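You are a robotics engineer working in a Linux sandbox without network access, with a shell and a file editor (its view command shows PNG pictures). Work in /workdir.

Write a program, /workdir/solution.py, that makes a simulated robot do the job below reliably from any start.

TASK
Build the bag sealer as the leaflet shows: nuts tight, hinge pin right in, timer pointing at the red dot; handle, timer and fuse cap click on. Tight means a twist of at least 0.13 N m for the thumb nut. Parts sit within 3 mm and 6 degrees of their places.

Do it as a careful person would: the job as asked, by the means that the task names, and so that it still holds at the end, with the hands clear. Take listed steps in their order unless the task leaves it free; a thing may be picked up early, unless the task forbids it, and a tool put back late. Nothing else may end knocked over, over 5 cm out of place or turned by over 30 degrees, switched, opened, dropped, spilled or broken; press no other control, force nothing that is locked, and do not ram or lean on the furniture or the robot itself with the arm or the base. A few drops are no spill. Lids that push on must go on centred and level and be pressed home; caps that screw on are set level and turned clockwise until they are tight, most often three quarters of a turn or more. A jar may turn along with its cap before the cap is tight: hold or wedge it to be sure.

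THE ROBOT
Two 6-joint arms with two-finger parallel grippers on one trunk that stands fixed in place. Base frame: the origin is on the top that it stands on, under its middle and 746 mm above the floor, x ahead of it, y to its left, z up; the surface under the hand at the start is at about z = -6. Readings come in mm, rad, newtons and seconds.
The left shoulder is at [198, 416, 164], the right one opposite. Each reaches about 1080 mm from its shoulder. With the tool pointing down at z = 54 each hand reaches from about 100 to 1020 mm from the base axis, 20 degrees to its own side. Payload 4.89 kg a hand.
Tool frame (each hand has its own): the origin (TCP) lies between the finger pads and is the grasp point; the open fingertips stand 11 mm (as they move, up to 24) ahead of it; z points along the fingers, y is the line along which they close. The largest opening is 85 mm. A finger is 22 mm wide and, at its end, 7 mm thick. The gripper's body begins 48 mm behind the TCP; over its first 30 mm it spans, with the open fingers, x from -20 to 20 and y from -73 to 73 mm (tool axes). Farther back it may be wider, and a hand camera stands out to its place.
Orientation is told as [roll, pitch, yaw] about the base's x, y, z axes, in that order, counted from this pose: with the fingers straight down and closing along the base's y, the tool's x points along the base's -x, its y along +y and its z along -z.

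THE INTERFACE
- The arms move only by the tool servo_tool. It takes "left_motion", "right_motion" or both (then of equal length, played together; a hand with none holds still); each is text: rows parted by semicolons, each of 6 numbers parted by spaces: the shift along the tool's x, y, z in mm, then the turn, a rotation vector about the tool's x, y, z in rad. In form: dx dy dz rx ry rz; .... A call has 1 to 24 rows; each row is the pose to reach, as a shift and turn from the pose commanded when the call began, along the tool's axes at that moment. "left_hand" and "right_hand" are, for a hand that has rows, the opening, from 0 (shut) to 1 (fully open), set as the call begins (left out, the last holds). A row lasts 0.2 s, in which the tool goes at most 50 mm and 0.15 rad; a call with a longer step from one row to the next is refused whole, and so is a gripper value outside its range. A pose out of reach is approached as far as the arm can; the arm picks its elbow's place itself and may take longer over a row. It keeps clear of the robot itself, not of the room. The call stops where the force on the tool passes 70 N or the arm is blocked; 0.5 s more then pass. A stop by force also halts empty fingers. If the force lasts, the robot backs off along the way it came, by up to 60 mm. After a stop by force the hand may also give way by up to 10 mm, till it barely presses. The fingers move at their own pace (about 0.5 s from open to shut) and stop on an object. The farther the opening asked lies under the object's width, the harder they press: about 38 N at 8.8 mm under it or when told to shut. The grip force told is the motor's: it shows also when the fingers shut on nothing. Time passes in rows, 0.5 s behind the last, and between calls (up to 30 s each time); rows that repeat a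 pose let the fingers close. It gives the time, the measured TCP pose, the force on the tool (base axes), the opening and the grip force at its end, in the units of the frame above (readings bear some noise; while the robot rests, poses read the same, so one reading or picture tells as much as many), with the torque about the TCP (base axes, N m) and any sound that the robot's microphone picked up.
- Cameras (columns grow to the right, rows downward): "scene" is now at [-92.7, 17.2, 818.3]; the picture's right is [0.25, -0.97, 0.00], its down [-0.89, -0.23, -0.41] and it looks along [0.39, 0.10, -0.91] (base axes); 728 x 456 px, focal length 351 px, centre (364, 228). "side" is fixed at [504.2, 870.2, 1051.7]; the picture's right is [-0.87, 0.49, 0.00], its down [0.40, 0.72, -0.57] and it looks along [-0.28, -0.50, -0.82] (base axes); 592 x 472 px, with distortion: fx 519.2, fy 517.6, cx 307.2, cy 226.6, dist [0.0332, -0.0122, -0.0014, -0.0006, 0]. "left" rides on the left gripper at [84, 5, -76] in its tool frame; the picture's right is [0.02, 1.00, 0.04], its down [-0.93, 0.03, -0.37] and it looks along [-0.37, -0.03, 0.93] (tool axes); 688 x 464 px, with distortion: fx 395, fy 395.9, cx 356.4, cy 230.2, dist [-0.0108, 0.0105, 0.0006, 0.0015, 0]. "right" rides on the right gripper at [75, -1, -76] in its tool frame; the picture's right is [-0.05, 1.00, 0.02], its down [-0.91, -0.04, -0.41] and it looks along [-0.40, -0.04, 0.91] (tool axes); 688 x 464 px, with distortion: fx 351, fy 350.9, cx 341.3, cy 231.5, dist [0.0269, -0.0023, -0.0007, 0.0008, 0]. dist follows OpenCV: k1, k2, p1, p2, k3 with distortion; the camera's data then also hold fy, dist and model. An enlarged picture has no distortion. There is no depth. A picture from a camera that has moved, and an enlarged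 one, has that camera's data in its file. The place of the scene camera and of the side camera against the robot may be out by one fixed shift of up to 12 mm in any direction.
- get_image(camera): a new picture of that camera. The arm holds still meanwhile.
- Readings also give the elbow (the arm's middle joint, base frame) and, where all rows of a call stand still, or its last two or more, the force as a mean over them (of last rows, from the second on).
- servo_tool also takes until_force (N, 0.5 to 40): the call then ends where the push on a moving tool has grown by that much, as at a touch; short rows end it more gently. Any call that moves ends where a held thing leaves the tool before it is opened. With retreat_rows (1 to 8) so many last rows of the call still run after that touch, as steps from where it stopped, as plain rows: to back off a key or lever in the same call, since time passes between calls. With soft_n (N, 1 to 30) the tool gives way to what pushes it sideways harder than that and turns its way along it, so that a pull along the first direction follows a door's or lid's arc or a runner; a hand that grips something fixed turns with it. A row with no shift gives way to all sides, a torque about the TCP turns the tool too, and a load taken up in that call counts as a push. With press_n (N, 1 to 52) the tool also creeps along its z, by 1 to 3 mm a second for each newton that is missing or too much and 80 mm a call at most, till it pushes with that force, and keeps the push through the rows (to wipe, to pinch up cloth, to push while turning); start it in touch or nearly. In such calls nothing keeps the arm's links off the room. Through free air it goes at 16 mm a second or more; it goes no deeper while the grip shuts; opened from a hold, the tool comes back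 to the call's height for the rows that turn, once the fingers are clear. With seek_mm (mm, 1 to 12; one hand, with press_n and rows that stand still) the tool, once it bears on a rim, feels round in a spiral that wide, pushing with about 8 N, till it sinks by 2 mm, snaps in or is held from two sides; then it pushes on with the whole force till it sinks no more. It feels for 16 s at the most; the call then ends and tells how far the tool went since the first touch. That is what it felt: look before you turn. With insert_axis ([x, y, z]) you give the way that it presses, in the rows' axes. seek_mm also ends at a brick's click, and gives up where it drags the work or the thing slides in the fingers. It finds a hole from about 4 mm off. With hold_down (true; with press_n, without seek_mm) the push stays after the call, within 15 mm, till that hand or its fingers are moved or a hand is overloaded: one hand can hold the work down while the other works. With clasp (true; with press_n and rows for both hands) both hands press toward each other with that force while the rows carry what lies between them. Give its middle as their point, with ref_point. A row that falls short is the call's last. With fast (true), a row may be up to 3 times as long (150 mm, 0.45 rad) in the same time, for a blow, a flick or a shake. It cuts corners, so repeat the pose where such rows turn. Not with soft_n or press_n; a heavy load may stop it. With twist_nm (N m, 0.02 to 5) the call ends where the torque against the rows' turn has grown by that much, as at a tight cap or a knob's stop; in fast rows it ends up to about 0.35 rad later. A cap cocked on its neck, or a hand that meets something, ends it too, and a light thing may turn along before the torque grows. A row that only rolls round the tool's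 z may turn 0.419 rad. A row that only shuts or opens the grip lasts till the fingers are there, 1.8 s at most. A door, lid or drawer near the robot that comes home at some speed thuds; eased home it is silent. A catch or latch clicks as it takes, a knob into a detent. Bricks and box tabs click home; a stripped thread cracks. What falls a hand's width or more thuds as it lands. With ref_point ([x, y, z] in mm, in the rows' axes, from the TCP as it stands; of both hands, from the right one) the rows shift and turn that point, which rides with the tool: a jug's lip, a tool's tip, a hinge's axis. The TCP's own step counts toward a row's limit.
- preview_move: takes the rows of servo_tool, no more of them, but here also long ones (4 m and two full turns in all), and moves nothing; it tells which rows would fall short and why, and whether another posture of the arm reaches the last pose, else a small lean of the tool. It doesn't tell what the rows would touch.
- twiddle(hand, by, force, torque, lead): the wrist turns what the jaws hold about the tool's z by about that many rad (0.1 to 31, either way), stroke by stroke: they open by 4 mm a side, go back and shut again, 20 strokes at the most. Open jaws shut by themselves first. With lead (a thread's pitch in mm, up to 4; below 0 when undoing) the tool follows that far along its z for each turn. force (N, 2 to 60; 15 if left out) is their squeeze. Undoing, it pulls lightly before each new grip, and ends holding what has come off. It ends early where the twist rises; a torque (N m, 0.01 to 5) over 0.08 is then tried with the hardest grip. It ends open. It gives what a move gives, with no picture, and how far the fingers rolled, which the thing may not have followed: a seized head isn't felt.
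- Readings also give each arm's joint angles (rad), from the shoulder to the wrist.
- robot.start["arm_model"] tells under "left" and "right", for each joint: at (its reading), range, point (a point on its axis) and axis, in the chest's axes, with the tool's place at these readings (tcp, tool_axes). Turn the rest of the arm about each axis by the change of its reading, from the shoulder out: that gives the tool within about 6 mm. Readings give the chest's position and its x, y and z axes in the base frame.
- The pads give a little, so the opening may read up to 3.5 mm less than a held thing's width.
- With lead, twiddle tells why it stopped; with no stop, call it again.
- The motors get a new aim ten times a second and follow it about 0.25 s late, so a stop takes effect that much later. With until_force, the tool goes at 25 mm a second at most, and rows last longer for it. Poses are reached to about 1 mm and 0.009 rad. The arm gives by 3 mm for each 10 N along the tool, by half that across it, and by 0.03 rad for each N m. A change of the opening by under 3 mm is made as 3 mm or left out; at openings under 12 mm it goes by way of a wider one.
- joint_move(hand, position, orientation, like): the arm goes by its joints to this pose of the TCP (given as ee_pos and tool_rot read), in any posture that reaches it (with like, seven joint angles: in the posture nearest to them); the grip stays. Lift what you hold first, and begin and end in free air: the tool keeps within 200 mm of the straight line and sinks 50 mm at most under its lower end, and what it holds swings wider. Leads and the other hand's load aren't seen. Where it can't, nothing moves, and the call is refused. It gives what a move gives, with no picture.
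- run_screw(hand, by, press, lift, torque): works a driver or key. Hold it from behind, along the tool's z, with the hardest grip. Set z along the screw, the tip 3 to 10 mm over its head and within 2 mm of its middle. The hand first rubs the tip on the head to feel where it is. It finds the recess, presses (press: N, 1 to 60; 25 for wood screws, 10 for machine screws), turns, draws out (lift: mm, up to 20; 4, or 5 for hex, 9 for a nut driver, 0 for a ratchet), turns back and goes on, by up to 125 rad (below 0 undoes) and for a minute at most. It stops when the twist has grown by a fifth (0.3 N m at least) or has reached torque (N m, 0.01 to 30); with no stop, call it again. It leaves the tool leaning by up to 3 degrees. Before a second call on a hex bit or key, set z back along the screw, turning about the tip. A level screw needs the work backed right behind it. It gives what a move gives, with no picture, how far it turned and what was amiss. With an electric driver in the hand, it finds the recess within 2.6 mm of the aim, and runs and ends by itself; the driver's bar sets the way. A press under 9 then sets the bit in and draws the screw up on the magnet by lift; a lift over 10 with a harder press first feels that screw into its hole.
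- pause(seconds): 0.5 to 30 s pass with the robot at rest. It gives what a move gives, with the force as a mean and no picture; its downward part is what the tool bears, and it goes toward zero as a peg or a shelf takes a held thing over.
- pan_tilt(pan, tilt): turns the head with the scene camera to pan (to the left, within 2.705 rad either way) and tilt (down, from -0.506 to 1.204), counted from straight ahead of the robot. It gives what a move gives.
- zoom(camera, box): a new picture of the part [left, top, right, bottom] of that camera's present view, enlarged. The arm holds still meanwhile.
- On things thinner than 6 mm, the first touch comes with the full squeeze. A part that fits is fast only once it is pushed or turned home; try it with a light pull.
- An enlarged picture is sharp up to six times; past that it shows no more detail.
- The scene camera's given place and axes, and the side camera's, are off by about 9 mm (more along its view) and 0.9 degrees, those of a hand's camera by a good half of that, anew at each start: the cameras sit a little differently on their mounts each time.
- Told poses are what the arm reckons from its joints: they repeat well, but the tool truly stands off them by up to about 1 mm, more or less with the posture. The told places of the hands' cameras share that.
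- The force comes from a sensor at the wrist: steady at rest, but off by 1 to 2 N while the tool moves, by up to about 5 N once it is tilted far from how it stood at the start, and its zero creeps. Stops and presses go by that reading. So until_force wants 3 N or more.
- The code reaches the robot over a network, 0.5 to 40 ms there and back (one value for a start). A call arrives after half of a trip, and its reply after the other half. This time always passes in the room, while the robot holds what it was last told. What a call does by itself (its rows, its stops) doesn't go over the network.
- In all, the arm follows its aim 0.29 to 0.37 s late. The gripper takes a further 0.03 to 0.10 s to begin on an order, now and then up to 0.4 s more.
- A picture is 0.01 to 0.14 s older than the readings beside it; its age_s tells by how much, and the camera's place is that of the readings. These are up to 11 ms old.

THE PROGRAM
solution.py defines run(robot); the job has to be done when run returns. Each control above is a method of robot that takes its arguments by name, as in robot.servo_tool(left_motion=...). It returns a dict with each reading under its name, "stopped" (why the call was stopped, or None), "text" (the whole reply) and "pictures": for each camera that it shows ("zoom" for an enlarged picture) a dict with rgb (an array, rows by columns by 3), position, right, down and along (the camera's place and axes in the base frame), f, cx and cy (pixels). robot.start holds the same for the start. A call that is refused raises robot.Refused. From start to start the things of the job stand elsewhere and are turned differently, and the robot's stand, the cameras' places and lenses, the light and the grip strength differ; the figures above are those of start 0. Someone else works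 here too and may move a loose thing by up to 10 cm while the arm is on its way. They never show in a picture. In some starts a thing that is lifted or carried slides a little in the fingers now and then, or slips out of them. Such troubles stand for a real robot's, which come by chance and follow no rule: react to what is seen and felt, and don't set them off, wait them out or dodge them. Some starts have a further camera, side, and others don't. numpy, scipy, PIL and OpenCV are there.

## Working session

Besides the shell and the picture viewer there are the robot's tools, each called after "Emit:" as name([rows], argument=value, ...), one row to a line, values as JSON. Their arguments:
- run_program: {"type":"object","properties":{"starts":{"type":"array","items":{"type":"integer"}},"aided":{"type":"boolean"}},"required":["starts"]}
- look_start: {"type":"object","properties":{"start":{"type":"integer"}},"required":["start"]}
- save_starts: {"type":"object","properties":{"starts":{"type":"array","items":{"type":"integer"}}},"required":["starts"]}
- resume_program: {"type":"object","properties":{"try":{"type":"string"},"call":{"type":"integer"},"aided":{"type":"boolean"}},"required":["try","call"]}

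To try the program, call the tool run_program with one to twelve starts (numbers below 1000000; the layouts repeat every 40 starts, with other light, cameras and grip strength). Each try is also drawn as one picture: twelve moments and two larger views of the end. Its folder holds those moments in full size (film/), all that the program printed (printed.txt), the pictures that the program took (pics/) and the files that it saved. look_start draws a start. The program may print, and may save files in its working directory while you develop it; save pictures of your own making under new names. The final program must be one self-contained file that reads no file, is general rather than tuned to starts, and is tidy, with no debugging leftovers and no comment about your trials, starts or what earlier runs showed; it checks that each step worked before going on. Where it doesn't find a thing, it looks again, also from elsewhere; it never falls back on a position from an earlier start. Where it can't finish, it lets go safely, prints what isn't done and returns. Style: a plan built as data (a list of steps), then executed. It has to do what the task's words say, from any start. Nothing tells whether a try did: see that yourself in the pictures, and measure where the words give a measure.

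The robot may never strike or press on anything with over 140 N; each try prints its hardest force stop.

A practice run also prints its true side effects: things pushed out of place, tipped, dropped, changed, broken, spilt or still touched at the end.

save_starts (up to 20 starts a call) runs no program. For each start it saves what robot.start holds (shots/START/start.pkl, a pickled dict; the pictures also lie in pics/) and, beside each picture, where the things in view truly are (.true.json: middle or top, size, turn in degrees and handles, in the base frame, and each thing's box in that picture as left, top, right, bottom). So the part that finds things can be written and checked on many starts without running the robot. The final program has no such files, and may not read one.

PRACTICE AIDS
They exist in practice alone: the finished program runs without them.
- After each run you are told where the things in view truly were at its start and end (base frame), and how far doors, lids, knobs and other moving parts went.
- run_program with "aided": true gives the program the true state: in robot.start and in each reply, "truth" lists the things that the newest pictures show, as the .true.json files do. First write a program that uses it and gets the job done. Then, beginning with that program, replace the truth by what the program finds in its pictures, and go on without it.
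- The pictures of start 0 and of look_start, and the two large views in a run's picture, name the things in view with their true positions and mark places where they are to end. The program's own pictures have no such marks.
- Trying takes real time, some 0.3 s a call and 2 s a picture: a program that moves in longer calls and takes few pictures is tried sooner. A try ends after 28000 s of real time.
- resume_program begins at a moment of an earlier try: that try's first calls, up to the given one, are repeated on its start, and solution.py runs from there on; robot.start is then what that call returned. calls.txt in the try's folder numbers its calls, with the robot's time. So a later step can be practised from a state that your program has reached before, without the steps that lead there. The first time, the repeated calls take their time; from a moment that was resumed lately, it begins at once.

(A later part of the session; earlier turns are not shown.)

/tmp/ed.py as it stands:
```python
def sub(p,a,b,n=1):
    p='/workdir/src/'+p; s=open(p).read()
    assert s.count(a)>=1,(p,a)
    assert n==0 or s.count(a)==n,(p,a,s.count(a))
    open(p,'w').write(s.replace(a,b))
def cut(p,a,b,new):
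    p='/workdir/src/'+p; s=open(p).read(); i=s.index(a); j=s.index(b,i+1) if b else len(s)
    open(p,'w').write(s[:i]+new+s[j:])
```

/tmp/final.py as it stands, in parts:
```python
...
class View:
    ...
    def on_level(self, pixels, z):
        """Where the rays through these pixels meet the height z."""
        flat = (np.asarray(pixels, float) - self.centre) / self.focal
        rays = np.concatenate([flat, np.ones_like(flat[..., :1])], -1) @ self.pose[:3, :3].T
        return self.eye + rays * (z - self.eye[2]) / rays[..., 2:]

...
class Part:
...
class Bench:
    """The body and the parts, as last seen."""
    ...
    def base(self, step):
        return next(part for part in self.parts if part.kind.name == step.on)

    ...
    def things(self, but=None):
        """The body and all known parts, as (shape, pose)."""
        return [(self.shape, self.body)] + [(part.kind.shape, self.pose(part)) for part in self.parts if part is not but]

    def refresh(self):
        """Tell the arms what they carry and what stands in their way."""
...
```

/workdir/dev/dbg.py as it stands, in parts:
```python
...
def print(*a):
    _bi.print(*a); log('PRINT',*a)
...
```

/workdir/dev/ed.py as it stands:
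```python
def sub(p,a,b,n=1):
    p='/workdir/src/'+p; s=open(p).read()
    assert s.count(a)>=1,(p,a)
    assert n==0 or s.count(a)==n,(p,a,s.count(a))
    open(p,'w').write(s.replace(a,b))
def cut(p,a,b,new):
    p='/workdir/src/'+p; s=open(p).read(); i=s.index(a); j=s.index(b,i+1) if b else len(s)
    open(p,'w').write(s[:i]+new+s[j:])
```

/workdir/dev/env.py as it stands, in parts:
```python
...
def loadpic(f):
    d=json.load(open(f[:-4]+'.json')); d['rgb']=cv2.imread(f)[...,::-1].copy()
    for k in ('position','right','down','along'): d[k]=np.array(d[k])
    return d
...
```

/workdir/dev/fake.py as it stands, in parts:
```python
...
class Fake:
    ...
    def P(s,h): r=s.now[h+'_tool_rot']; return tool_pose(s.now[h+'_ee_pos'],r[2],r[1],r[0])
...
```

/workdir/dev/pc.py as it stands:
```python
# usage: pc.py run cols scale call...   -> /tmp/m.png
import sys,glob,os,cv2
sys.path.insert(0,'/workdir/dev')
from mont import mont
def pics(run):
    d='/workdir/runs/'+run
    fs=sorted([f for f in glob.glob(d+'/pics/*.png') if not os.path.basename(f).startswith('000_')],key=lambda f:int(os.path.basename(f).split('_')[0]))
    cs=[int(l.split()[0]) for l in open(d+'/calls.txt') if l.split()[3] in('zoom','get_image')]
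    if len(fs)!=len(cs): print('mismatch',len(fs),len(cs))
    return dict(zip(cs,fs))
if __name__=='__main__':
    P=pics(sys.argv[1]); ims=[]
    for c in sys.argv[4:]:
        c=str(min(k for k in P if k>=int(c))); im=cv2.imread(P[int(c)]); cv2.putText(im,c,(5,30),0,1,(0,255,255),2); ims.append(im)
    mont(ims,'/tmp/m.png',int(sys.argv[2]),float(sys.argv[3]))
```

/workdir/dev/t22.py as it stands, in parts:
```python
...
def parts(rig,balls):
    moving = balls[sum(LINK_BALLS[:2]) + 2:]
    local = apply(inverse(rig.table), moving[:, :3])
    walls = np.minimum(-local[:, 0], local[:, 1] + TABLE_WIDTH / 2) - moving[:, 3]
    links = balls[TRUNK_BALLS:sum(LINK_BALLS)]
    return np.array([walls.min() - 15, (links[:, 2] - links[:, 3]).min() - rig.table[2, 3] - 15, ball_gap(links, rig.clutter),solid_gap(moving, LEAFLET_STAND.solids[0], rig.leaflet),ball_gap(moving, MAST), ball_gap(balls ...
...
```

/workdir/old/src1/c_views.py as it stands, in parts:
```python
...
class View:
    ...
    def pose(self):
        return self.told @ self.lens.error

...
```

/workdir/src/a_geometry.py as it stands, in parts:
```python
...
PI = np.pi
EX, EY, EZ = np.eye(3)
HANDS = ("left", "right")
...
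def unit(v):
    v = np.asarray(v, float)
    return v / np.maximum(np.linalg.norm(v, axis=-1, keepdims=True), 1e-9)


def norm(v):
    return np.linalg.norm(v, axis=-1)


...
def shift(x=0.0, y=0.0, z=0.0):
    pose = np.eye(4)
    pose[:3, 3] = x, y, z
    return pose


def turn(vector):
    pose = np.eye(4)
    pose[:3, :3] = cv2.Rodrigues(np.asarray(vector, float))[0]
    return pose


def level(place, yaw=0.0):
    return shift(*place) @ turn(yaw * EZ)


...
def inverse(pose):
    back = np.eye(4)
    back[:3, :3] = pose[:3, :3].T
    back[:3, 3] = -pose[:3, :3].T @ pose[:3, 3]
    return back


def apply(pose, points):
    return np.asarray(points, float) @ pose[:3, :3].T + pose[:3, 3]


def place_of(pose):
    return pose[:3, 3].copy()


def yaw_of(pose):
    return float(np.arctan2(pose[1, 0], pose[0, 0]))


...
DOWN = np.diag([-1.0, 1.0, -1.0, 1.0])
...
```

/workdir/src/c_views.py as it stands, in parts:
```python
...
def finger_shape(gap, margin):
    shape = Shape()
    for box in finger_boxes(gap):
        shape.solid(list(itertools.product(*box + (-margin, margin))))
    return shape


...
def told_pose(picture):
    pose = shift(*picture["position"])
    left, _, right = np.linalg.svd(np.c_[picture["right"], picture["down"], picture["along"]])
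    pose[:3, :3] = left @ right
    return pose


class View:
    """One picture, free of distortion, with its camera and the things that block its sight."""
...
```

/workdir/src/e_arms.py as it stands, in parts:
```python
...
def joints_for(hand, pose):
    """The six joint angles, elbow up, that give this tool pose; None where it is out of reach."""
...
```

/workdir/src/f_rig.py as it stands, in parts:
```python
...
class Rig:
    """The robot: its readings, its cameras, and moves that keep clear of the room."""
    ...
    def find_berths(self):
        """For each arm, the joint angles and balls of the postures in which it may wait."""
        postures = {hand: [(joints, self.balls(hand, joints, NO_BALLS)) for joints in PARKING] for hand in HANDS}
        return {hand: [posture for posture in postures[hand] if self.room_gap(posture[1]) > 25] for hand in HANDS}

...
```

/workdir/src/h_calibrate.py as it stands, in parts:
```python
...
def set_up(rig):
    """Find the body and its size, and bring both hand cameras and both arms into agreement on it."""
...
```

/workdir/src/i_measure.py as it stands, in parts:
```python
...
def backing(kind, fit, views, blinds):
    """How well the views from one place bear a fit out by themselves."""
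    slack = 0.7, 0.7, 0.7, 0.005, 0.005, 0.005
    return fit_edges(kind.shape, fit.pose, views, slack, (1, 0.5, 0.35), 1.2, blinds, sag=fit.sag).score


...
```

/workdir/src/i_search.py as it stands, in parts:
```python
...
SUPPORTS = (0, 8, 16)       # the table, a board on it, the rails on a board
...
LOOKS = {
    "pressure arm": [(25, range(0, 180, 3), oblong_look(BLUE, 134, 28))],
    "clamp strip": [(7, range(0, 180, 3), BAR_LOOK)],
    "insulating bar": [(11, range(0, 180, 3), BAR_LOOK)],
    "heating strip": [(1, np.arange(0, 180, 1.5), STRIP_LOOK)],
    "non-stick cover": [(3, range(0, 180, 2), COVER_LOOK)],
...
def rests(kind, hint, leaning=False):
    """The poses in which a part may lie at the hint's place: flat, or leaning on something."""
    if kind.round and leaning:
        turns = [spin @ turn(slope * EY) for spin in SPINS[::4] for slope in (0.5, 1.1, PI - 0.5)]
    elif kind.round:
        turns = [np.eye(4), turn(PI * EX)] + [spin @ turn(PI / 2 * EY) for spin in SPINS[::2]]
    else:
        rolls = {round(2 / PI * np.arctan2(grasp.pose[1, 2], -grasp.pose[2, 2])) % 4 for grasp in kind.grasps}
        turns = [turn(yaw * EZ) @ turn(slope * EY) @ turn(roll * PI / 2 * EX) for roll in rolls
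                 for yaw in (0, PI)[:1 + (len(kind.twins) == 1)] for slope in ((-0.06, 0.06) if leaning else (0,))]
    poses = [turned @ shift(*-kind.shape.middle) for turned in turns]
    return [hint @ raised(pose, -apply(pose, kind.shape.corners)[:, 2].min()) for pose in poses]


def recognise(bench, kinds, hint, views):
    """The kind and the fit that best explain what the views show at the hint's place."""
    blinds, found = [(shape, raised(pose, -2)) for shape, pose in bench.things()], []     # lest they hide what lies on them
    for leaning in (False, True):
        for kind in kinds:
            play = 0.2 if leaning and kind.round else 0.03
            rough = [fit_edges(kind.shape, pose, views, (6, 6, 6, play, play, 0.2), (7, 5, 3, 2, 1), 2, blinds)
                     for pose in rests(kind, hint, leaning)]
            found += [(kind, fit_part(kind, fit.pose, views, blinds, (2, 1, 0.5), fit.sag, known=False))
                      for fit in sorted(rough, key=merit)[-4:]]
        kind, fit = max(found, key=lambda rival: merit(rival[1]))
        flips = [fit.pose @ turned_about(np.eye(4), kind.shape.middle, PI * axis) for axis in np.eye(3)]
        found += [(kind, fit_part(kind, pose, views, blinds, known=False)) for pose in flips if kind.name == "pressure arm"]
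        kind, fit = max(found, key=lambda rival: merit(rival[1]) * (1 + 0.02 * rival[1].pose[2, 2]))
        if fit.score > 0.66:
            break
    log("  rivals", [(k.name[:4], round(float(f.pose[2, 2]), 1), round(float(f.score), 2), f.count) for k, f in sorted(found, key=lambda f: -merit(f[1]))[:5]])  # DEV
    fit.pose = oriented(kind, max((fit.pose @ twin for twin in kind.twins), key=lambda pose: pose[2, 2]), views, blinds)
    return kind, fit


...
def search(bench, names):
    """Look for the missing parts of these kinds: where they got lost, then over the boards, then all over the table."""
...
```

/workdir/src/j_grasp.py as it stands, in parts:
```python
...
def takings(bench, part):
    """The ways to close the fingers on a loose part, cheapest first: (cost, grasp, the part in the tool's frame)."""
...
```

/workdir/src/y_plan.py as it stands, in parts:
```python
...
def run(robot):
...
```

```bash
cd /workdir; cat > dev/replay.py <<'E'
# replays the pictures of a run without log; the arm's moves are kinematic
exec(open('/workdir/dev/sv.py').read())
Rig.travel=_tr
from pc import pics
class Replay(Fake):
    def __init__(s,run):
        Fake.__init__(s,int(run.split('start')[1])); s.pics=pics(run); s.call=0
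        s.mounts={h:inverse(s.P(h))@told_pose(s.start['pictures'][h]) for h in HANDS}
    def take(s,camera,key):
        s.call=min(k for k in s.pics if k>s.call); f=s.pics[s.call]; assert f.endswith(key+'.png'),(s.call,f,key)
        p=loadpic(f)
        if camera in HANDS:
            Q=told_pose(p)@inverse(s.mounts[camera]); d=norm(place_of(Q)-place_of(s.P(camera)))
            if d>6: print('   (diverged',s.call,round(d),')')
            s.now=dict(s.now); s.now[camera+'_ee_pos']=place_of(Q); s.now[camera+'_tool_rot']=Rotation.from_matrix((Q@DOWN)[:3,:3]).as_euler('xyz')
            q=joints_for(camera,Q)
            if q is not None: s.now[camera+'_joint angles']=np.insert(q,2,0)
        return dict(s.now,text='',pictures={key:p})
    def zoom(s,camera,box): return s.take(camera,'zoom')
    def get_image(s,camera): return s.take(camera,camera)
E
cat > dev/t69.py <<'E'
exec(open('/workdir/dev/replay.py').read())
r=Replay(sys.argv[1])
def log(*a):
    if a[0] in('EXAMINED','cal','hint'): print(r.call,*[(round(float(x),2) if isinstance(x,(float,np.floating)) else x) for x in a])
rig=Rig(r); bench=set_up(rig)
def save():
    pickle.dump(dict(body=bench.body,scale=bench.scale,lenses={h:dict(vars(l)) for h,l in rig.lenses.items()},table=rig.table,leaflet=rig.leaflet,parts=[(p.kind.name,p.local,p.carrier,p.sag) for p in bench.parts]),open(f'/workdir/dev/{sys.argv[1]}.pkl','wb'))
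save(); search(bench,LOOKS); save()
for p in bench.parts: print(p.kind.name,apply(bench.pose(p),p.kind.shape.middle))
E
(python3 dev/t69.py 030_start555 > /tmp/555.txt 2>&1 &) ; python3 dev/t69.py 030_start556 2>&1 | grep -E "nut|div|Error|cal"; sed -n '/^def fit_edges/,$p' src/c_views.py
```

```text
22 cal right [ 0.84 -0.8  -1.01] 0.92 [335.62 -18.54  -2.65] -2.91 [0.13 0.25 0.19 0.15 0.19]
47 cal left [1.69 8.78 5.29] 0.92 [335.5  -18.61  -1.69] -2.92 [0.11 0.12 0.2  0.17 0.41]
51 cal left [1.69 8.86 4.84] 0.92 [335.45 -18.58  -1.74] -2.92 [0.06 0.05 0.11 0.08 0.11]
128 hint thumb nut [361.18 448.68   5.34]
132 EXAMINED thumb nut -> thumb nut 0.46 0.26 230 aside 3.09 low 10.63 up [-0.13 -0.    0.99] sag 0.0 shown False 0.47 [0.61, 0.29]
132 hint thumb nut [210.14 394.51   5.34]
136 EXAMINED thumb nut -> thumb nut 0.63 0.62 231 aside 1.61 low -1.36 up [-0.    0.15  0.99] sag 0.0 shown True 0.47 [0.8, 0.63]
136 hint thumb nut [326.41 358.37  13.34]
140 EXAMINED thumb nut -> thumb nut 0.84 0.83 231 aside 2.05 low 8.64 up [ 0. -0.  1.] sag 0.0 shown True 0.47 [0.88, 0.81]
140 hint thumb nut [293.92 388.11  -2.66]
144 EXAMINED thumb nut -> thumb nut 0.79 0.78 230 aside 2.01 low 8.46 up [-0. -0.  1.] sag 0.0 shown True 0.47 [0.84, 0.8]
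144 hint thumb nut [  65.97 -330.94    5.34]
   (diverged 146 56 )
146 EXAMINED thumb nut -> thumb nut 0.39 0.02 123 aside
146 hint thumb nut [ 152.94 -505.73   -2.66]
146 hint thumb nut [ 118.11 -329.67   -2.66]
   (diverged 149 271 )
149 EXAMINED thumb nut -> thumb nut 0.0 0.0 0 aside
149 hint thumb nut [ 156.07 -369.71    5.34]
149 hint thumb nut [ 112.76 -355.42    5.34]
   (diverged 151 151 )
151 EXAMINED thumb nut -> thumb nut 0.0 0.0 0 aside
151 hint thumb nut [361.18 448.68   5.34]
   (diverged 154 751 )
154 EXAMINED thumb nut -> thumb nut 0.0 0.0 0 aside
154 hint thumb nut [ 120.11 -329.77   -2.66]
Traceback (most recent call last):
  File "/workdir/src/f_rig.py", line 49, in call
AssertionError
def fit_edges(shape, pose, views, slack, reaches=(4, 2, 1, 0.5), spacing=1.5, blinds=(), axes=np.eye(3), sag=0.0):
    """Move the model till its edges lie on those of the pictures.

    slack is how far it may be expected to shift along and to turn about the given axes (0: not at all).
    """
    slack = np.r_[slack, 4.0 * shape.limp]
    free, moved, fit = slack > 0, np.zeros(7), Fit(pose, sag=sag)
    for reach in reaches:
        found = [find_marks(view, shape, fit, max(reach, 1.5 * view.grain(place_of(pose))), spacing, blinds) for view in views]
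        found = [marks for marks in found if marks]
        if not found:
            return Fit(pose)
        local, normals, strength, eyes, grain = (np.concatenate(column) for column in zip(*found))
        droop = (normals @ fit.pose[:3, 2] * (sagged(local, 1.0) - local)[:, 2:])[..., None]
        for width in (0.7, 0.5, 0.35, 0.25, 0.25):
            points, pivot = apply(fit.pose, sagged(local, fit.sag)), apply(fit.pose, shape.middle)
            miss = np.einsum("nkj,nj->nk", normals, points - eyes)
            sigma = np.maximum(width * reach, 0.6 * grain)
            belief = strength * np.exp(-0.5 * (miss / sigma) ** 2)
            belief /= belief.sum(1, keepdims=True) + 0.15
            weights = (belief / (1 + belief.sum() / FREE_MARKS) / (2 * sigma) ** 2).ravel()
            rows = np.c_[normals @ axes, np.cross((points - pivot)[:, None], normals) @ axes, droop].reshape(-1, 7)[:, free]
            step = np.zeros(7)
            step[free] = -np.linalg.solve((rows.T * weights) @ rows + np.diag(slack[free] ** -2),
                                          (rows.T * weights) @ miss.ravel() + moved[free] / slack[free] ** 2)
            moved += step
            fit.pose = shift(*axes @ step[:3]) @ turned_about(fit.pose, pivot, axes @ step[3:6])
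            fit.sag += step[6]
        support = (strength * np.exp(-0.5 * (miss / np.maximum(sigma, 0.3)) ** 2)).max(1)
        facing = (normals[:, 0] @ fit.pose[:3, :3]) ** 4 + 1e-6
        fit.score, fit.count, fit.weakest = support.mean(), len(support), (support @ facing / facing.sum(0)).min()
    return fit


def merit(fit):
    """How well the pictures bear a fit out; of two that are borne out alike, the one that explains more is better."""
    return fit.score * fit.count ** 0.3


def best_fit(fits):
    return max(fits, key=merit)
```

```bash
cd /workdir; cat > dev/t70.py <<'E'
import glob,re,collections,numpy as np
S=collections.defaultdict(list)
for d in sorted(glob.glob('/workdir/runs/0[12]*/log.txt')):
    if d.split('/')[3][:3]<'016': continue
    for l in open(d):
        m=re.match(r'EXAMINED .* -> (.*?) ([\d.]+) ([\d.]+) (\d+) aside ([\d.]+) low ([\d.-]+).*shown (\w+) ([\d.]+) \[(.*)\]',l)
        if m: S[m[1]].append((float(m[2]),float(m[3]),int(m[4]),float(m[5]),float(m[6]),m[7][0],m[9],d.split('/')[3].replace('_start',':')))
for k,v in S.items():
    v.sort(); print(k,len(v),'median',v[len(v)//2][:2])
    for x in [x for x in v if x[0]<0.6 and x[0]>0.4][:9]: print('    ',*x)
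E
python3 dev/t70.py | head -90; cat > dev/t71.py <<'E'
exec(open('/workdir/dev/replay.py').read())
def load(run):
    r=Replay(run); rig=Rig(r); S=pickle.load(open(f'/workdir/dev/{run}.pkl','rb'))
    for h in HANDS: vars(rig.lenses[h]).update(S['lenses'][h])
    rig.table,rig.leaflet=S['table'],S['leaflet']; rig.berths=rig.find_berths(); bench=Bench(rig,S['body'],S['scale'])
    for n,l,c,sag in S['parts']: bench.parts.append(Part(bench.kinds[n],l.copy(),c,sag))
    bench.refresh(); return r,rig,bench
def vw(c,h=None,gap=85):
    p=loadpic(r.pics[c]); h=h or p.get('camera') or p.get('of')
    tool=rig.lenses[h].base@told_pose(p)@inverse(rig.mounts[h])
    return View(p,rig.lenses[h],[(finger_shape(gap,0.8),tool)])
E
cat runs/030_start556/pics/$(ls runs/030_start556/pics | grep zoom.json | head -1); grep -E "pressure|div|Error" /tmp/555.txt; sed -n '/^class View/,/^def fit_edges/p' src/c_views.py
```

```text
pressure arm 91 median (0.781, 0.738)
     0.411 0.094 1766 6.468 42.404 F 0.59, 0.31 021:310
     0.449 0.363 1981 7.716 17.667 F 0.45, 0.51 019:310
     0.461 0.012 1816 6.497 25.771 F 0.35, 0.55 021:310
     0.489 0.39 1977 4.139 -2.955 F 0.46, 0.56 024:470
     0.501 0.189 1832 9.754 8.843 T 0.48, 0.54 024:470
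     0.502 0.286 1979 7.843 14.279 F 0.42, 0.62 022:310
clamp strip 171 median (0.853, 0.669)
     0.405 0.16 1243 5.981 0.961 F 0.44, 0.39 019:240
     0.41 0.138 1236 4.91 1.256 F 0.44, 0.4 016:240
     0.411 0.146 1239 5.065 1.216 F 0.44, 0.4 016:240
     0.411 0.147 1235 4.864 1.107 F 0.44, 0.39 016:240
     0.416 0.05 1102 6.282 -6.148 F 0.62, 0.29 016:240
     0.424 0.081 1092 2.83 53.711 F 0.44, 0.42 016:240
     0.454 0.258 1056 5.078 0.999 F 0.57, 0.39 019:240
     0.457 0.214 1046 4.993 0.409 F 0.57, 0.4 016:240
     0.463 0.317 1045 4.933 1.143 F 0.58, 0.4 016:240
insulating bar 91 median (0.73, 0.668)
     0.402 0.245 1056 4.309 8.961 F 0.57, 0.31 016:240
     0.411 0.355 1051 3.979 -4.466 F 0.49, 0.37 016:240
     0.419 0.099 1072 2.106 -4.401 F 0.6, 0.31 016:240
     0.421 0.359 1053 1.834 -4.318 F 0.51, 0.38 016:240
     0.45 0.439 705 2.484 46.718 F 0.43, 0.47 016:240
     0.453 0.022 1100 6.334 41.453 F 0.54, 0.35 016:240
     0.454 0.111 1105 3.643 54.176 F 0.45, 0.46 016:240
     0.486 0.297 1049 4.389 5.614 F 0.61, 0.41 025:497
heating strip 85 median (0.688, 0.663)
     0.406 0.236 1551 5.705 66.963 F 0.44, 0.39 020:436
     0.414 0.181 1440 4.149 64.532 F 0.41, 0.42 020:436
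     0.469 0.408 1503 3.278 11.345 F 0.28, 0.61 016:240
     0.481 0.399 1568 3.235 13.92 F 0.28, 0.64 016:240
     0.484 0.427 1571 2.029 13.801 F 0.29, 0.66 016:240
     0.492 0.425 1571 4.378 13.662 F 0.29, 0.64 019:240
     0.503 0.28 1579 4.491 23.984 F 0.4, 0.59 019:240
     0.575 0.316 1100 4.304 57.209 T 0.64, 0.55 020:436
     0.588 0.582 1650 0.778 0.532 T 0.6, 0.6 020:400
non-stick cover 74 median (0.689, 0.556)
     0.513 0.264 2990 0.754 16.485 T 0.57, 0.49 016:249
     0.59 0.546 2956 1.22 15.557 T 0.64, 0.57 021:426
fuse cap 78 median (0.861, 0.857)
timer knob 107 median (0.874, 0.837)
     0.405 0.14 337 1.309 1.168 F 0.62, 0.28 016:240
     0.408 0.198 317 6.344 -11.057 F 0.61, 0.23 016:240
     0.414 0.13 298 4.508 0.396 F 0.25, 0.6 016:240
     0.415 0.143 338 1.059 0.027 F 0.62, 0.27 019:240
     0.415 0.196 317 4.325 -10.834 F 0.51, 0.23 016:240
     0.416 0.206 317 4.352 -11.046 F 0.51, 0.22 016:240
     0.425 0.074 318 4.435 -6.603 F 0.58, 0.18 019:240
     0.428 0.244 298 1.118 0.633 F 0.26, 0.61 016:240
     0.43 0.262 298 2.902 0.721 F 0.28, 0.61 016:240
hinge pin 82 median (0.748, 0.562)
thumb nut 469 median (0.773, 0.763)
     0.403 0.141 249 5.882 12.752 F 0.19, 0.6 016:240
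     0.403 0.171 240 2.265 56.568 F 0.61, 0.21 019:240
     0.405 0.188 240 6.085 -0.022 F 0.65, 0.26 022:457
     0.407 0.202 243 5.886 -0.996 F 0.63, 0.25 022:457
     0.408 0.012 161 1.345 10.654 F 0.14, 0.62 022:446
     0.408 0.035 183 0.435 14.181 F 0.6, 0.14 022:457
     0.408 0.153 236 1.644 -5.416 F 0.58, 0.25 022:457
     0.41 0.252 252 4.431 58.525 F 0.63, 0.15 016:240
     0.412 0.145 249 4.629 13.184 F 0.18, 0.59 016:240
arm handle 76 median (0.806, 0.797)
ceramic fuse 78 median (0.821, 0.756)
     0.423 0.111 126 12.472 13.777 F 0.67, 0.18 019:253
     0.449 0.257 143 6.345 1.824 T 0.63, 0.47 016:253
     0.464 0.14 227 1.778 1.6 F 0.52, 0.42 025:477
{"position": [449.0, 15.5, 194.5], "right": [0.1816, -0.9829, 0.0309], "down": [-0.6875, -0.1044, 0.7185], "along": [-0.703, -0.1517, -0.6948], "f": 964.3, "cx": 321.3, "cy": 536.5, "age_s": 0.054}class View:
    """One picture, free of distortion, with its camera and the things that block its sight."""

    def __init__(self, picture, lens, blinds=(), balls=()):
        own = Lens(picture)
        self.focal, self.centre, self.size = own.focal, own.centre - 0.5, own.size
        self.told, self.blinds = told_pose(picture), list(blinds)
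        self.pose = lens.base @ self.told @ lens.error
        self.lens, self.balls = lens, balls
        self.rgb = np.ascontiguousarray(picture["rgb"])
        if "dist" in picture:
            matrix = np.diag([*self.focal, 1.0])
            matrix[:2, 2] = self.centre
            maps = cv2.initUndistortRectifyMap(matrix, np.array(picture["dist"], float), None, matrix,
                                               tuple(self.size), cv2.CV_32FC1)
            self.rgb = cv2.remap(self.rgb, *maps, cv2.INTER_CUBIC, borderMode=cv2.BORDER_REPLICATE)
        self.blurred = {}

    @property
    def eye(self):
        return place_of(self.pose)

    def tones(self, blur):
        """The colours, smoothed over about so many pixels."""
        blur = 0.7 * 2 ** max(0, round(float(np.log2(blur / 0.7))))
        if blur not in self.blurred:
            self.blurred[blur] = cv2.GaussianBlur(self.rgb.astype(np.float32), (0, 0), blur)
        return self.blurred[blur]

    def project(self, points):
        local = apply(inverse(self.pose), points)
        return self.centre + self.focal * local[..., :2] / np.maximum(local[..., 2:], 1.0)

    def inside(self, points, margin=3):
        pixels = self.project(points)
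        return ((pixels >= margin) & (pixels <= self.size - 1 - margin)).all(-1)

    def sees(self, points, blinds=()):
        seen = self.inside(points)
        seen[seen] = in_sight(self.eye, points[seen], self.blinds + list(blinds), self.balls)
        return seen

    def on_level(self, pixels, z):
        """Where the rays through these pixels meet the height z."""
        flat = (np.asarray(pixels, float) - self.centre) / self.focal
        rays = np.concatenate([flat, np.ones_like(flat[..., :1])], -1) @ self.pose[:3, :3].T
        return self.eye + rays * (z - self.eye[2]) / rays[..., 2:]

    def grain(self, point):
        """The size of a pixel at this point."""
        return norm(point - self.eye) / self.focal[0]


# ---------------------------------------------------------------- edge fitting

def find_marks(view, shape, fit, reach, spacing, blinds):
    """Points on the model's edges that are in sight, each with the three strongest picture edges near it.

    An edge is told by the normal of the plane through it and the eye, and by its strength from 0 to 1.
    """
    eye, own_eye = view.eye, apply(inverse(fit.pose), view.eye)
    local, ways = shape.edges(own_eye, spacing)
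    points = apply(fit.pose, sagged(local, fit.sag))
    seen = view.sees(points, blinds) & ~hidden(shape.solids, own_eye, local)
    if seen.sum() < 4:
        return None
    local, points = local[seen], points[seen]
    ways = unit(apply(fit.pose, sagged(local + ways[seen], fit.sag)) - points)
    grain = view.grain(points.mean(0))
    step = max(0.7 * grain, reach / 12)
    offsets = np.arange(-np.ceil(reach / step) - 2, np.ceil(reach / step) + 3) * step
    across = unit(np.cross(points - eye, ways))
    along = np.array([-1, 0, 1])[:, None, None, None] * min(1.5 * step, 0.6) * ways[:, None]
    lines = points[:, None] + offsets[:, None] * across[:, None]
    colours = sample(view.tones(0.8 * step / grain), view.project(lines + along)).mean(0)
    slope = norm(colours[:, 2:] - colours[:, :-2])
    before, here, after = slope[:, :-2], slope[:, 1:-1], slope[:, 2:]
    contrast = here / (np.sqrt(norm(colours[:, 2:-2]) + 30))
    peaks = np.where((here > before) & (here >= after), contrast, 0.0)
    best = np.argsort(-peaks, 1)[:, :3]
    fine = 0.5 * (before - after) / np.minimum(before - 2 * here + after, -1e-6)
    where = np.take_along_axis(offsets[2:-2] + np.clip(fine, -0.5, 0.5) * step, best, 1)
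    peaks = np.take_along_axis(peaks, best, 1)
    strength = peaks ** 3 / (peaks ** 3 + 0.6 ** 3) * np.sqrt(peaks / np.maximum(peaks[:, :1], 1e-6))
    hits = points[:, None] + where[..., None] * across[:, None]
    normals = unit(np.cross(hits - eye, ways[:, None]))
    return local, normals, strength, np.tile(eye, (len(local), 1)), np.full((len(local), 1), grain)


FREE_MARKS = 60      # marks on one edge err alike, so all together count as about so many at most


@dataclass
class Fit:
    pose: np.ndarray
    score: float = 0.0      # the share of the model's edges that the pictures show
    count: int = 0          # the edge points in sight
    sag: float = 0.0        # by how much the ends of a limp part hang lower than its middle
    weakest: float = 0.0    # the score of the edges that fix the least certain direction


def fit_edges(shape, pose, views, slack, reaches=(4, 2, 1, 0.5), spacing=1.5, blinds=(), axes=np.eye(3), sag=0.0):
```

```bash
cd /workdir; cat >> dev/t70.py <<'E'
print('ACCEPTED low')
for k,v in S.items():
    print(k,[(x[0],x[1],x[2],x[-1]) for x in sorted([x for x in v if x[5]=='T'],key=lambda x:x[1])[:4]])
E
python3 dev/t70.py | sed -n '/ACCEPTED/,$p'; cat > dev/t72.py <<'E'
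exec(open('/workdir/dev/t71.py').read())
r,rig,bench=load('030_start556')
for a,b in((130,132),(134,136),(149,151),(154,156),(160,162)):
    best=None
    for h1,h2 in (('left','left'),('right','right')):
        V=[vw(a,h1),vw(b,h2)]
        if joints_for(h1,V[0].told@inverse(rig.mounts[h1])) is None: continue
        for sup in SUPPORTS:
            p=V[0].on_level(V[0].size/2,bench.height+sup+5.5); hint=level((p[0],p[1],bench.height+sup),0)
            k,f=recognise(bench,[bench.kinds['thumb nut']],hint,V)
            print(a,h1,sup,place_of(f.pose),f.pose[2,:3],'%.2f %.2f %d'%(f.score,f.weakest,f.count),[round(float(backing(k,f,[v],bench.things())),2) for v in V])
E
python3 dev/t72.py; grep -E "pressure|div|Error" /tmp/555.txt
```

```text
ACCEPTED low
pressure arm [(0.802, 0.172, 1379, '016:277'), (0.501, 0.189, 1832, '024:470'), (0.634, 0.222, 1772, '016:255'), (0.761, 0.346, 2246, '022:448')]
clamp strip [(0.697, 0.117, 1042, '025:479'), (0.829, 0.491, 1258, '022:457'), (0.85, 0.521, 1066, '022:436'), (0.845, 0.522, 1129, '016:245')]
insulating bar [(0.674, 0.332, 1112, '021:422'), (0.711, 0.352, 1127, '022:448'), (0.695, 0.387, 1074, '019:307'), (0.69, 0.414, 1072, '025:473')]
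heating strip [(0.575, 0.316, 1100, '020:436'), (0.617, 0.323, 1418, '020:414'), (0.625, 0.365, 1420, '020:414'), (0.638, 0.518, 1567, '020:400')]
non-stick cover [(0.513, 0.264, 2990, '016:249'), (0.623, 0.4, 3093, '021:423'), (0.636, 0.416, 2842, '016:255'), (0.637, 0.451, 2954, '020:414')]
fuse cap [(0.665, 0.566, 285, '021:414'), (0.72, 0.62, 273, '021:426'), (0.726, 0.656, 276, '019:302'), (0.733, 0.656, 366, '025:479')]
timer knob [(0.71, 0.544, 305, '016:245'), (0.734, 0.589, 305, '022:445'), (0.693, 0.63, 287, '020:400'), (0.719, 0.636, 310, '022:446')]
hinge pin [(0.707, 0.268, 394, '025:473'), (0.717, 0.434, 382, '019:306'), (0.732, 0.462, 377, '016:255'), (0.684, 0.491, 363, '019:311')]
thumb nut [(0.417, 0.051, 248, '022:457'), (0.805, 0.096, 255, '022:457'), (0.809, 0.101, 252, '022:457'), (0.798, 0.103, 257, '022:457')]
arm handle [(0.679, 0.57, 516, '025:475'), (0.662, 0.615, 722, '025:486'), (0.669, 0.621, 525, '020:400'), (0.736, 0.623, 521, '022:452')]
ceramic fuse [(0.449, 0.257, 143, '016:253'), (0.695, 0.633, 225, '022:445'), (0.768, 0.669, 226, '025:486'), (0.722, 0.673, 230, '021:426')]
130 left 0 [359.93 450.82  -2.27] [-0. -0.  1.] 0.79 0.79 231 [0.83, 0.83]
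130 left 8 [359.93 450.82  -2.27] [-0.  0.  1.] 0.79 0.79 231 [0.83, 0.83]
130 left 16 [359.22 451.09  13.41] [0.19 0.   0.98] 0.44 0.28 229 [0.75, 0.14]
134 left 0 [209.43 396.68  -3.52] [-0.19  0.    0.98] 0.61 0.53 209 [0.82, 0.62]
134 left 8 [209.5  395.93  -3.03] [-0.    0.16  0.99] 0.64 0.59 231 [0.8, 0.62]
134 left 16 [208.13 394.74   8.01] [-0.19 -0.    0.98] 0.39 0.09 229 [0.68, 0.2]
134 right 0 [196.05 394.52  -2.33] [-0. -0.  1.] 0.58 0.52 232 [0.73, 0.8]
134 right 8 [195.98 394.51  -2.41] [-0. -0.  1.] 0.58 0.52 231 [0.74, 0.79]
134 right 16 [195.99 394.02   8.5 ] [-0.18 -0.    0.98] 0.49 0.09 231 [0.81, 0.22]
149 right 0 [ 156.33 -507.11   -3.58] [-0.77 -0.    0.64] 0.38 0.10 246 [0.21, 0.54]
149 right 8 [ 167.14 -513.16   10.46] [-0.81  0.    0.59] 0.30 0.08 236 [0.51, 0.12]
149 right 16 [ 169.2  -514.22   13.27] [-0.81 -0.01  0.59] 0.28 0.08 237 [0.51, 0.08]
154 left 0 [ 130.13 -321.48   -2.14] [-1. -0.  0.] 0.27 0.19 245 [0.37, 0.19]
154 left 8 [ 132.5  -324.73    6.52] [-1. -0.  0.] 0.26 0.17 234 [0.36, 0.19]
154 left 16 [ 140.71 -320.53   20.48] [-1. -0.  0.] 0.23 0.22 245 [0.39, 0.1]
154 right 0 [ 121.01 -322.3     4.63] [-0.99  0.    0.15] 0.40 0.18 240 [0.59, 0.2]
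154 right 8 [ 120.89 -322.28    4.73] [-0.99 -0.    0.14] 0.40 0.16 240 [0.59, 0.2]
154 right 16 [ 116.58 -319.77   21.93] [-0.99 -0.    0.14] 0.34 0.06 235 [0.54, 0.12]
160 left 0 [ 171.68 -363.75    4.29] [-1.  0.  0.] 0.47 0.18 250 [0.48, 0.53]
160 left 8 [ 171.67 -363.11    5.04] [-1.  0.  0.] 0.47 0.18 250 [0.46, 0.54]
160 left 16 [ 160.58 -362.06   16.82] [-1.  0.  0.] 0.46 0.01 246 [0.49, 0.55]
160 right 0 [ 148.34 -371.63    8.8 ] [-1.  0.  0.] 0.52 0.20 246 [0.51, 0.54]
160 right 8 [ 148.34 -371.6     8.83] [-1.  0.  0.] 0.52 0.20 246 [0.51, 0.54]
160 right 16 [ 148.34 -371.23    9.27] [-1.  0.  0.] 0.51 0.20 246 [0.5, 0.54]
70 hint pressure arm [ 300.25 -538.03   -7.71]
76 EXAMINED pressure arm -> pressure arm 0.82 0.57 1964 aside 7.9 low -0.43 up [ 0. -1.  0.] sag 0.0 shown True 0.47 [0.86, 0.85]
   (diverged 139 39 )
   (diverged 141 77 )
   (diverged 143 55 )
   (diverged 145 702 )
   (diverged 147 557 )
   (diverged 149 84 )
   (diverged 151 63 )
   (diverged 153 82 )
   (diverged 155 581 )
   (diverged 156 159 )
   (diverged 158 581 )
   (diverged 159 227 )
   (diverged 169 181 )
   (diverged 170 218 )
AssertionError
```

```bash
cd /workdir; cp -r src old/src_b; sed -n 1,24p src/l_secure.py; grep -n -E "def |self\.[a-z]+ =|self\.[a-z]+, " src/b_shapes.py; sed -n '/def skeleton/,/^$/p;/def distance/,/^$/p' src/b_shapes.py; cd dev; python3 - <<'E'
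from ed import *
sub('i_search.py','''        turns = [turn(yaw * EZ) @ turn(slope * EY) @ turn(roll * PI / 2 * EX) for roll in rolls
                 for yaw in (0, PI)[:1 + (len(kind.twins) == 1)] for slope in ((-0.06, 0.06) if leaning else (0,))]
''','''        leans = [(-0.06, 0), (0.06, 0), (0, -0.6), (0, -0.3), (0, 0.3), (0, 0.6)] if leaning else [(0, 0)]
        turns = [turn(yaw * EZ) @ turn(slope * EY) @ turn((roll * PI / 2 + tilt) * EX) for roll in rolls
                 for yaw in (0, PI)[:1 + (len(kind.twins) == 1)] for slope, tilt in leans]
''')
sub('i_search.py','''    for leaning in (False, True):
        for kind in kinds:
''','''    ray = unit(place_of(hint) - views[0].eye)
    other_supports = [shift(*side * SUPPORTS[1] * ray) @ hint for side in (-1, 1)]
    for places, leaning in (([hint], False), (other_supports, False), ([hint], True)):
        for kind in kinds:
''')
sub('i_search.py','''                     for pose in rests(kind, hint, leaning)]''','''                     for place in places for pose in rests(kind, place, leaning)]''')
E
cat > t73.py <<'E'
exec(open('/workdir/dev/t71.py').read())
r,rig,bench=load('030_start555'); kind=bench.kinds['pressure arm']
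for cs in ((869,),(869,871,872,873),(916,),(916,918,919,920),(922,924,925,926),(953,955,956,957)):
  for sup in (0,8):
    V=[vw(c,'right') for c in cs]; t=time.process_time()
    k,f=recognise(bench,[kind],level((309,-517,bench.height+sup),np.radians(12)),V)
    print(cs,sup,apply(f.pose,k.shape.middle),f.pose[2,:3],round(np.degrees(yaw_of(f.pose))),'%.2f %.2f %d'%(f.score,f.weakest,f.count),[round(float(backing(k,f,v,bench.things())),2) for v in (V[:1],V[1:])],'low %.1f'%(apply(f.pose,k.shape.skeleton)[:,2].min()-bench.height),'%.0fs'%(time.process_time()-t),len(takings(bench,Part(k,f.pose))))
E
python3 t73.py
```

```text
# ---------------------------------------------------------------- making a part fast

def reach(bench, part, poses, gap, turns=(0,)):
    """Bring a hand to 25 mm over the handiest of these tool poses, from which it must be free to make the turns."""
    rig, things = bench.rig, bench.things(but=part)
    options = []
    for hand, pose in itertools.product(HANDS, poses):
        work = [pose @ turn(angle * EZ) for angle in turns]
        cost = posture_cost(rig, hand, work) + crowding_cost(clearance(apply(raised(pose, 1), hand_points(gap)), things))
        if cost < np.inf:
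            effort = np.abs(joints_for(hand, pose) - rig.joints(hand)).max()
            options.append((cost + 3 * effort + 4 * (hand != part.hand), hand, work))
    if not options:
        raise Trouble("neither hand can get at it on the body")
    _, part.hand, work = min(options, key=lambda option: option[0])
    here, over = rig.pose(part.hand), raised(work[0], 25)
    if norm(offset(here, over) * (1, 1, 0, 60, 60, 20)) < 15:
        rig.make_way(OTHER[part.hand], rig.sweep(part.hand, [over, *work]))
        rig.move(part.hand, over, gap, settle=2)
    else:
        rig.travel(part.hand, over, gap, then=work)
    return work[0]


3:def circle(centre, axis, radius, count):
11:def hidden(solids, eye, points, slack=0.25):
26:def sagged(points, sag):
36:    def __init__(self, limp=False):
37:        self.lines, self.rings, self.cones = [], [], []
38:        self.solids, self.corners, self.limp = [], [], limp
40:    def solid(self, points):
45:    def outline(self, points, closed=True):
51:    def rectangle(self, xs, ys, z):
54:    def prism(self, xs, section):
61:    def box(self, xs, ys, zs):
64:    def ring(self, centre, radius, axis=EZ):
68:    def lathe(self, x, y, profile):
76:    def scaled(self, k):
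86:    def middle(self):
87:        return (np.min(self.corners, 0) + np.max(self.corners, 0)) / 2
90:    def radius(self):
94:    def skeleton(self):
97:    def distance(self, points):
101:    def balls(self):
103:        size = np.ptp(self.corners, axis=0)
108:    def edges(self, eye, spacing):
    def skeleton(self):
        return self.edges(1000 * EZ, 4)[0]

    def distance(self, points):
        """About how far the points, given in the shape's frame, are outside its solids."""
        return np.min([(points @ planes[:, :3].T + planes[:, 3]).max(-1) for planes in self.solids], 0)

(869,) 0 [ 307.47 -518.9     4.05] [-0.03  0.99  0.13] -168 0.81 0.60 779 [0.81, 0.0] low -2.5 1s 20
(869,) 8 [ 309.77 -518.37    7.01] [-0.02  0.99  0.12] -168 0.76 0.49 779 [0.76, 0.0] low 1.7 1s 20
(869, 871, 872, 873) 0 [ 309.24 -521.81    3.04] [-0. -1. -0.] -168 0.61 0.46 1836 [0.59, 0.64] low 0.9 13s 20
(869, 871, 872, 873) 8 [ 308.62 -518.53    3.57] [-0.01  0.99  0.13] -168 0.79 0.65 2020 [0.79, 0.81] low -0.4 2s 0
(916,) 0 [ 310.78 -521.02    2.52] [-0.03 -0.    1.  ] 11 0.66 0.20 657 [0.66, 0.0] low -12.8 1s 34
(916,) 8 [ 310.65 -521.04    2.73] [-0.03 -0.    1.  ] 11 0.66 0.21 657 [0.66, 0.0] low -12.5 1s 34
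(916, 918, 919, 920) 0 [ 308.37 -516.47    5.95] [-0.    0.9   0.44] -169 0.77 0.65 1983 [0.76, 0.79] low -0.4 12s 0
(916, 918, 919, 920) 8 [ 308.37 -516.48    5.96] [-0.    0.9   0.44] -169 0.77 0.65 1983 [0.76, 0.79] low -0.4 13s 0
(922, 924, 925, 926) 0 [ 308.44 -516.22    5.8 ] [0.   0.9  0.44] -169 0.75 0.63 1863 [0.73, 0.77] low -0.2 12s 0
(922, 924, 925, 926) 8 [ 308.44 -516.22    5.81] [0.   0.9  0.44] -169 0.75 0.63 1863 [0.73, 0.77] low -0.2 12s 0
(953, 955, 956, 957) 0 [ 308.37 -516.64    5.32] [0.   0.91 0.42] -169 0.76 0.64 1913 [0.77, 0.76] low -0.8 13s 0
(953, 955, 956, 957) 8 [ 308.37 -516.64    5.32] [0.   0.91 0.42] -169 0.76 0.64 1913 [0.77, 0.76] low -0.8 12s 0
```

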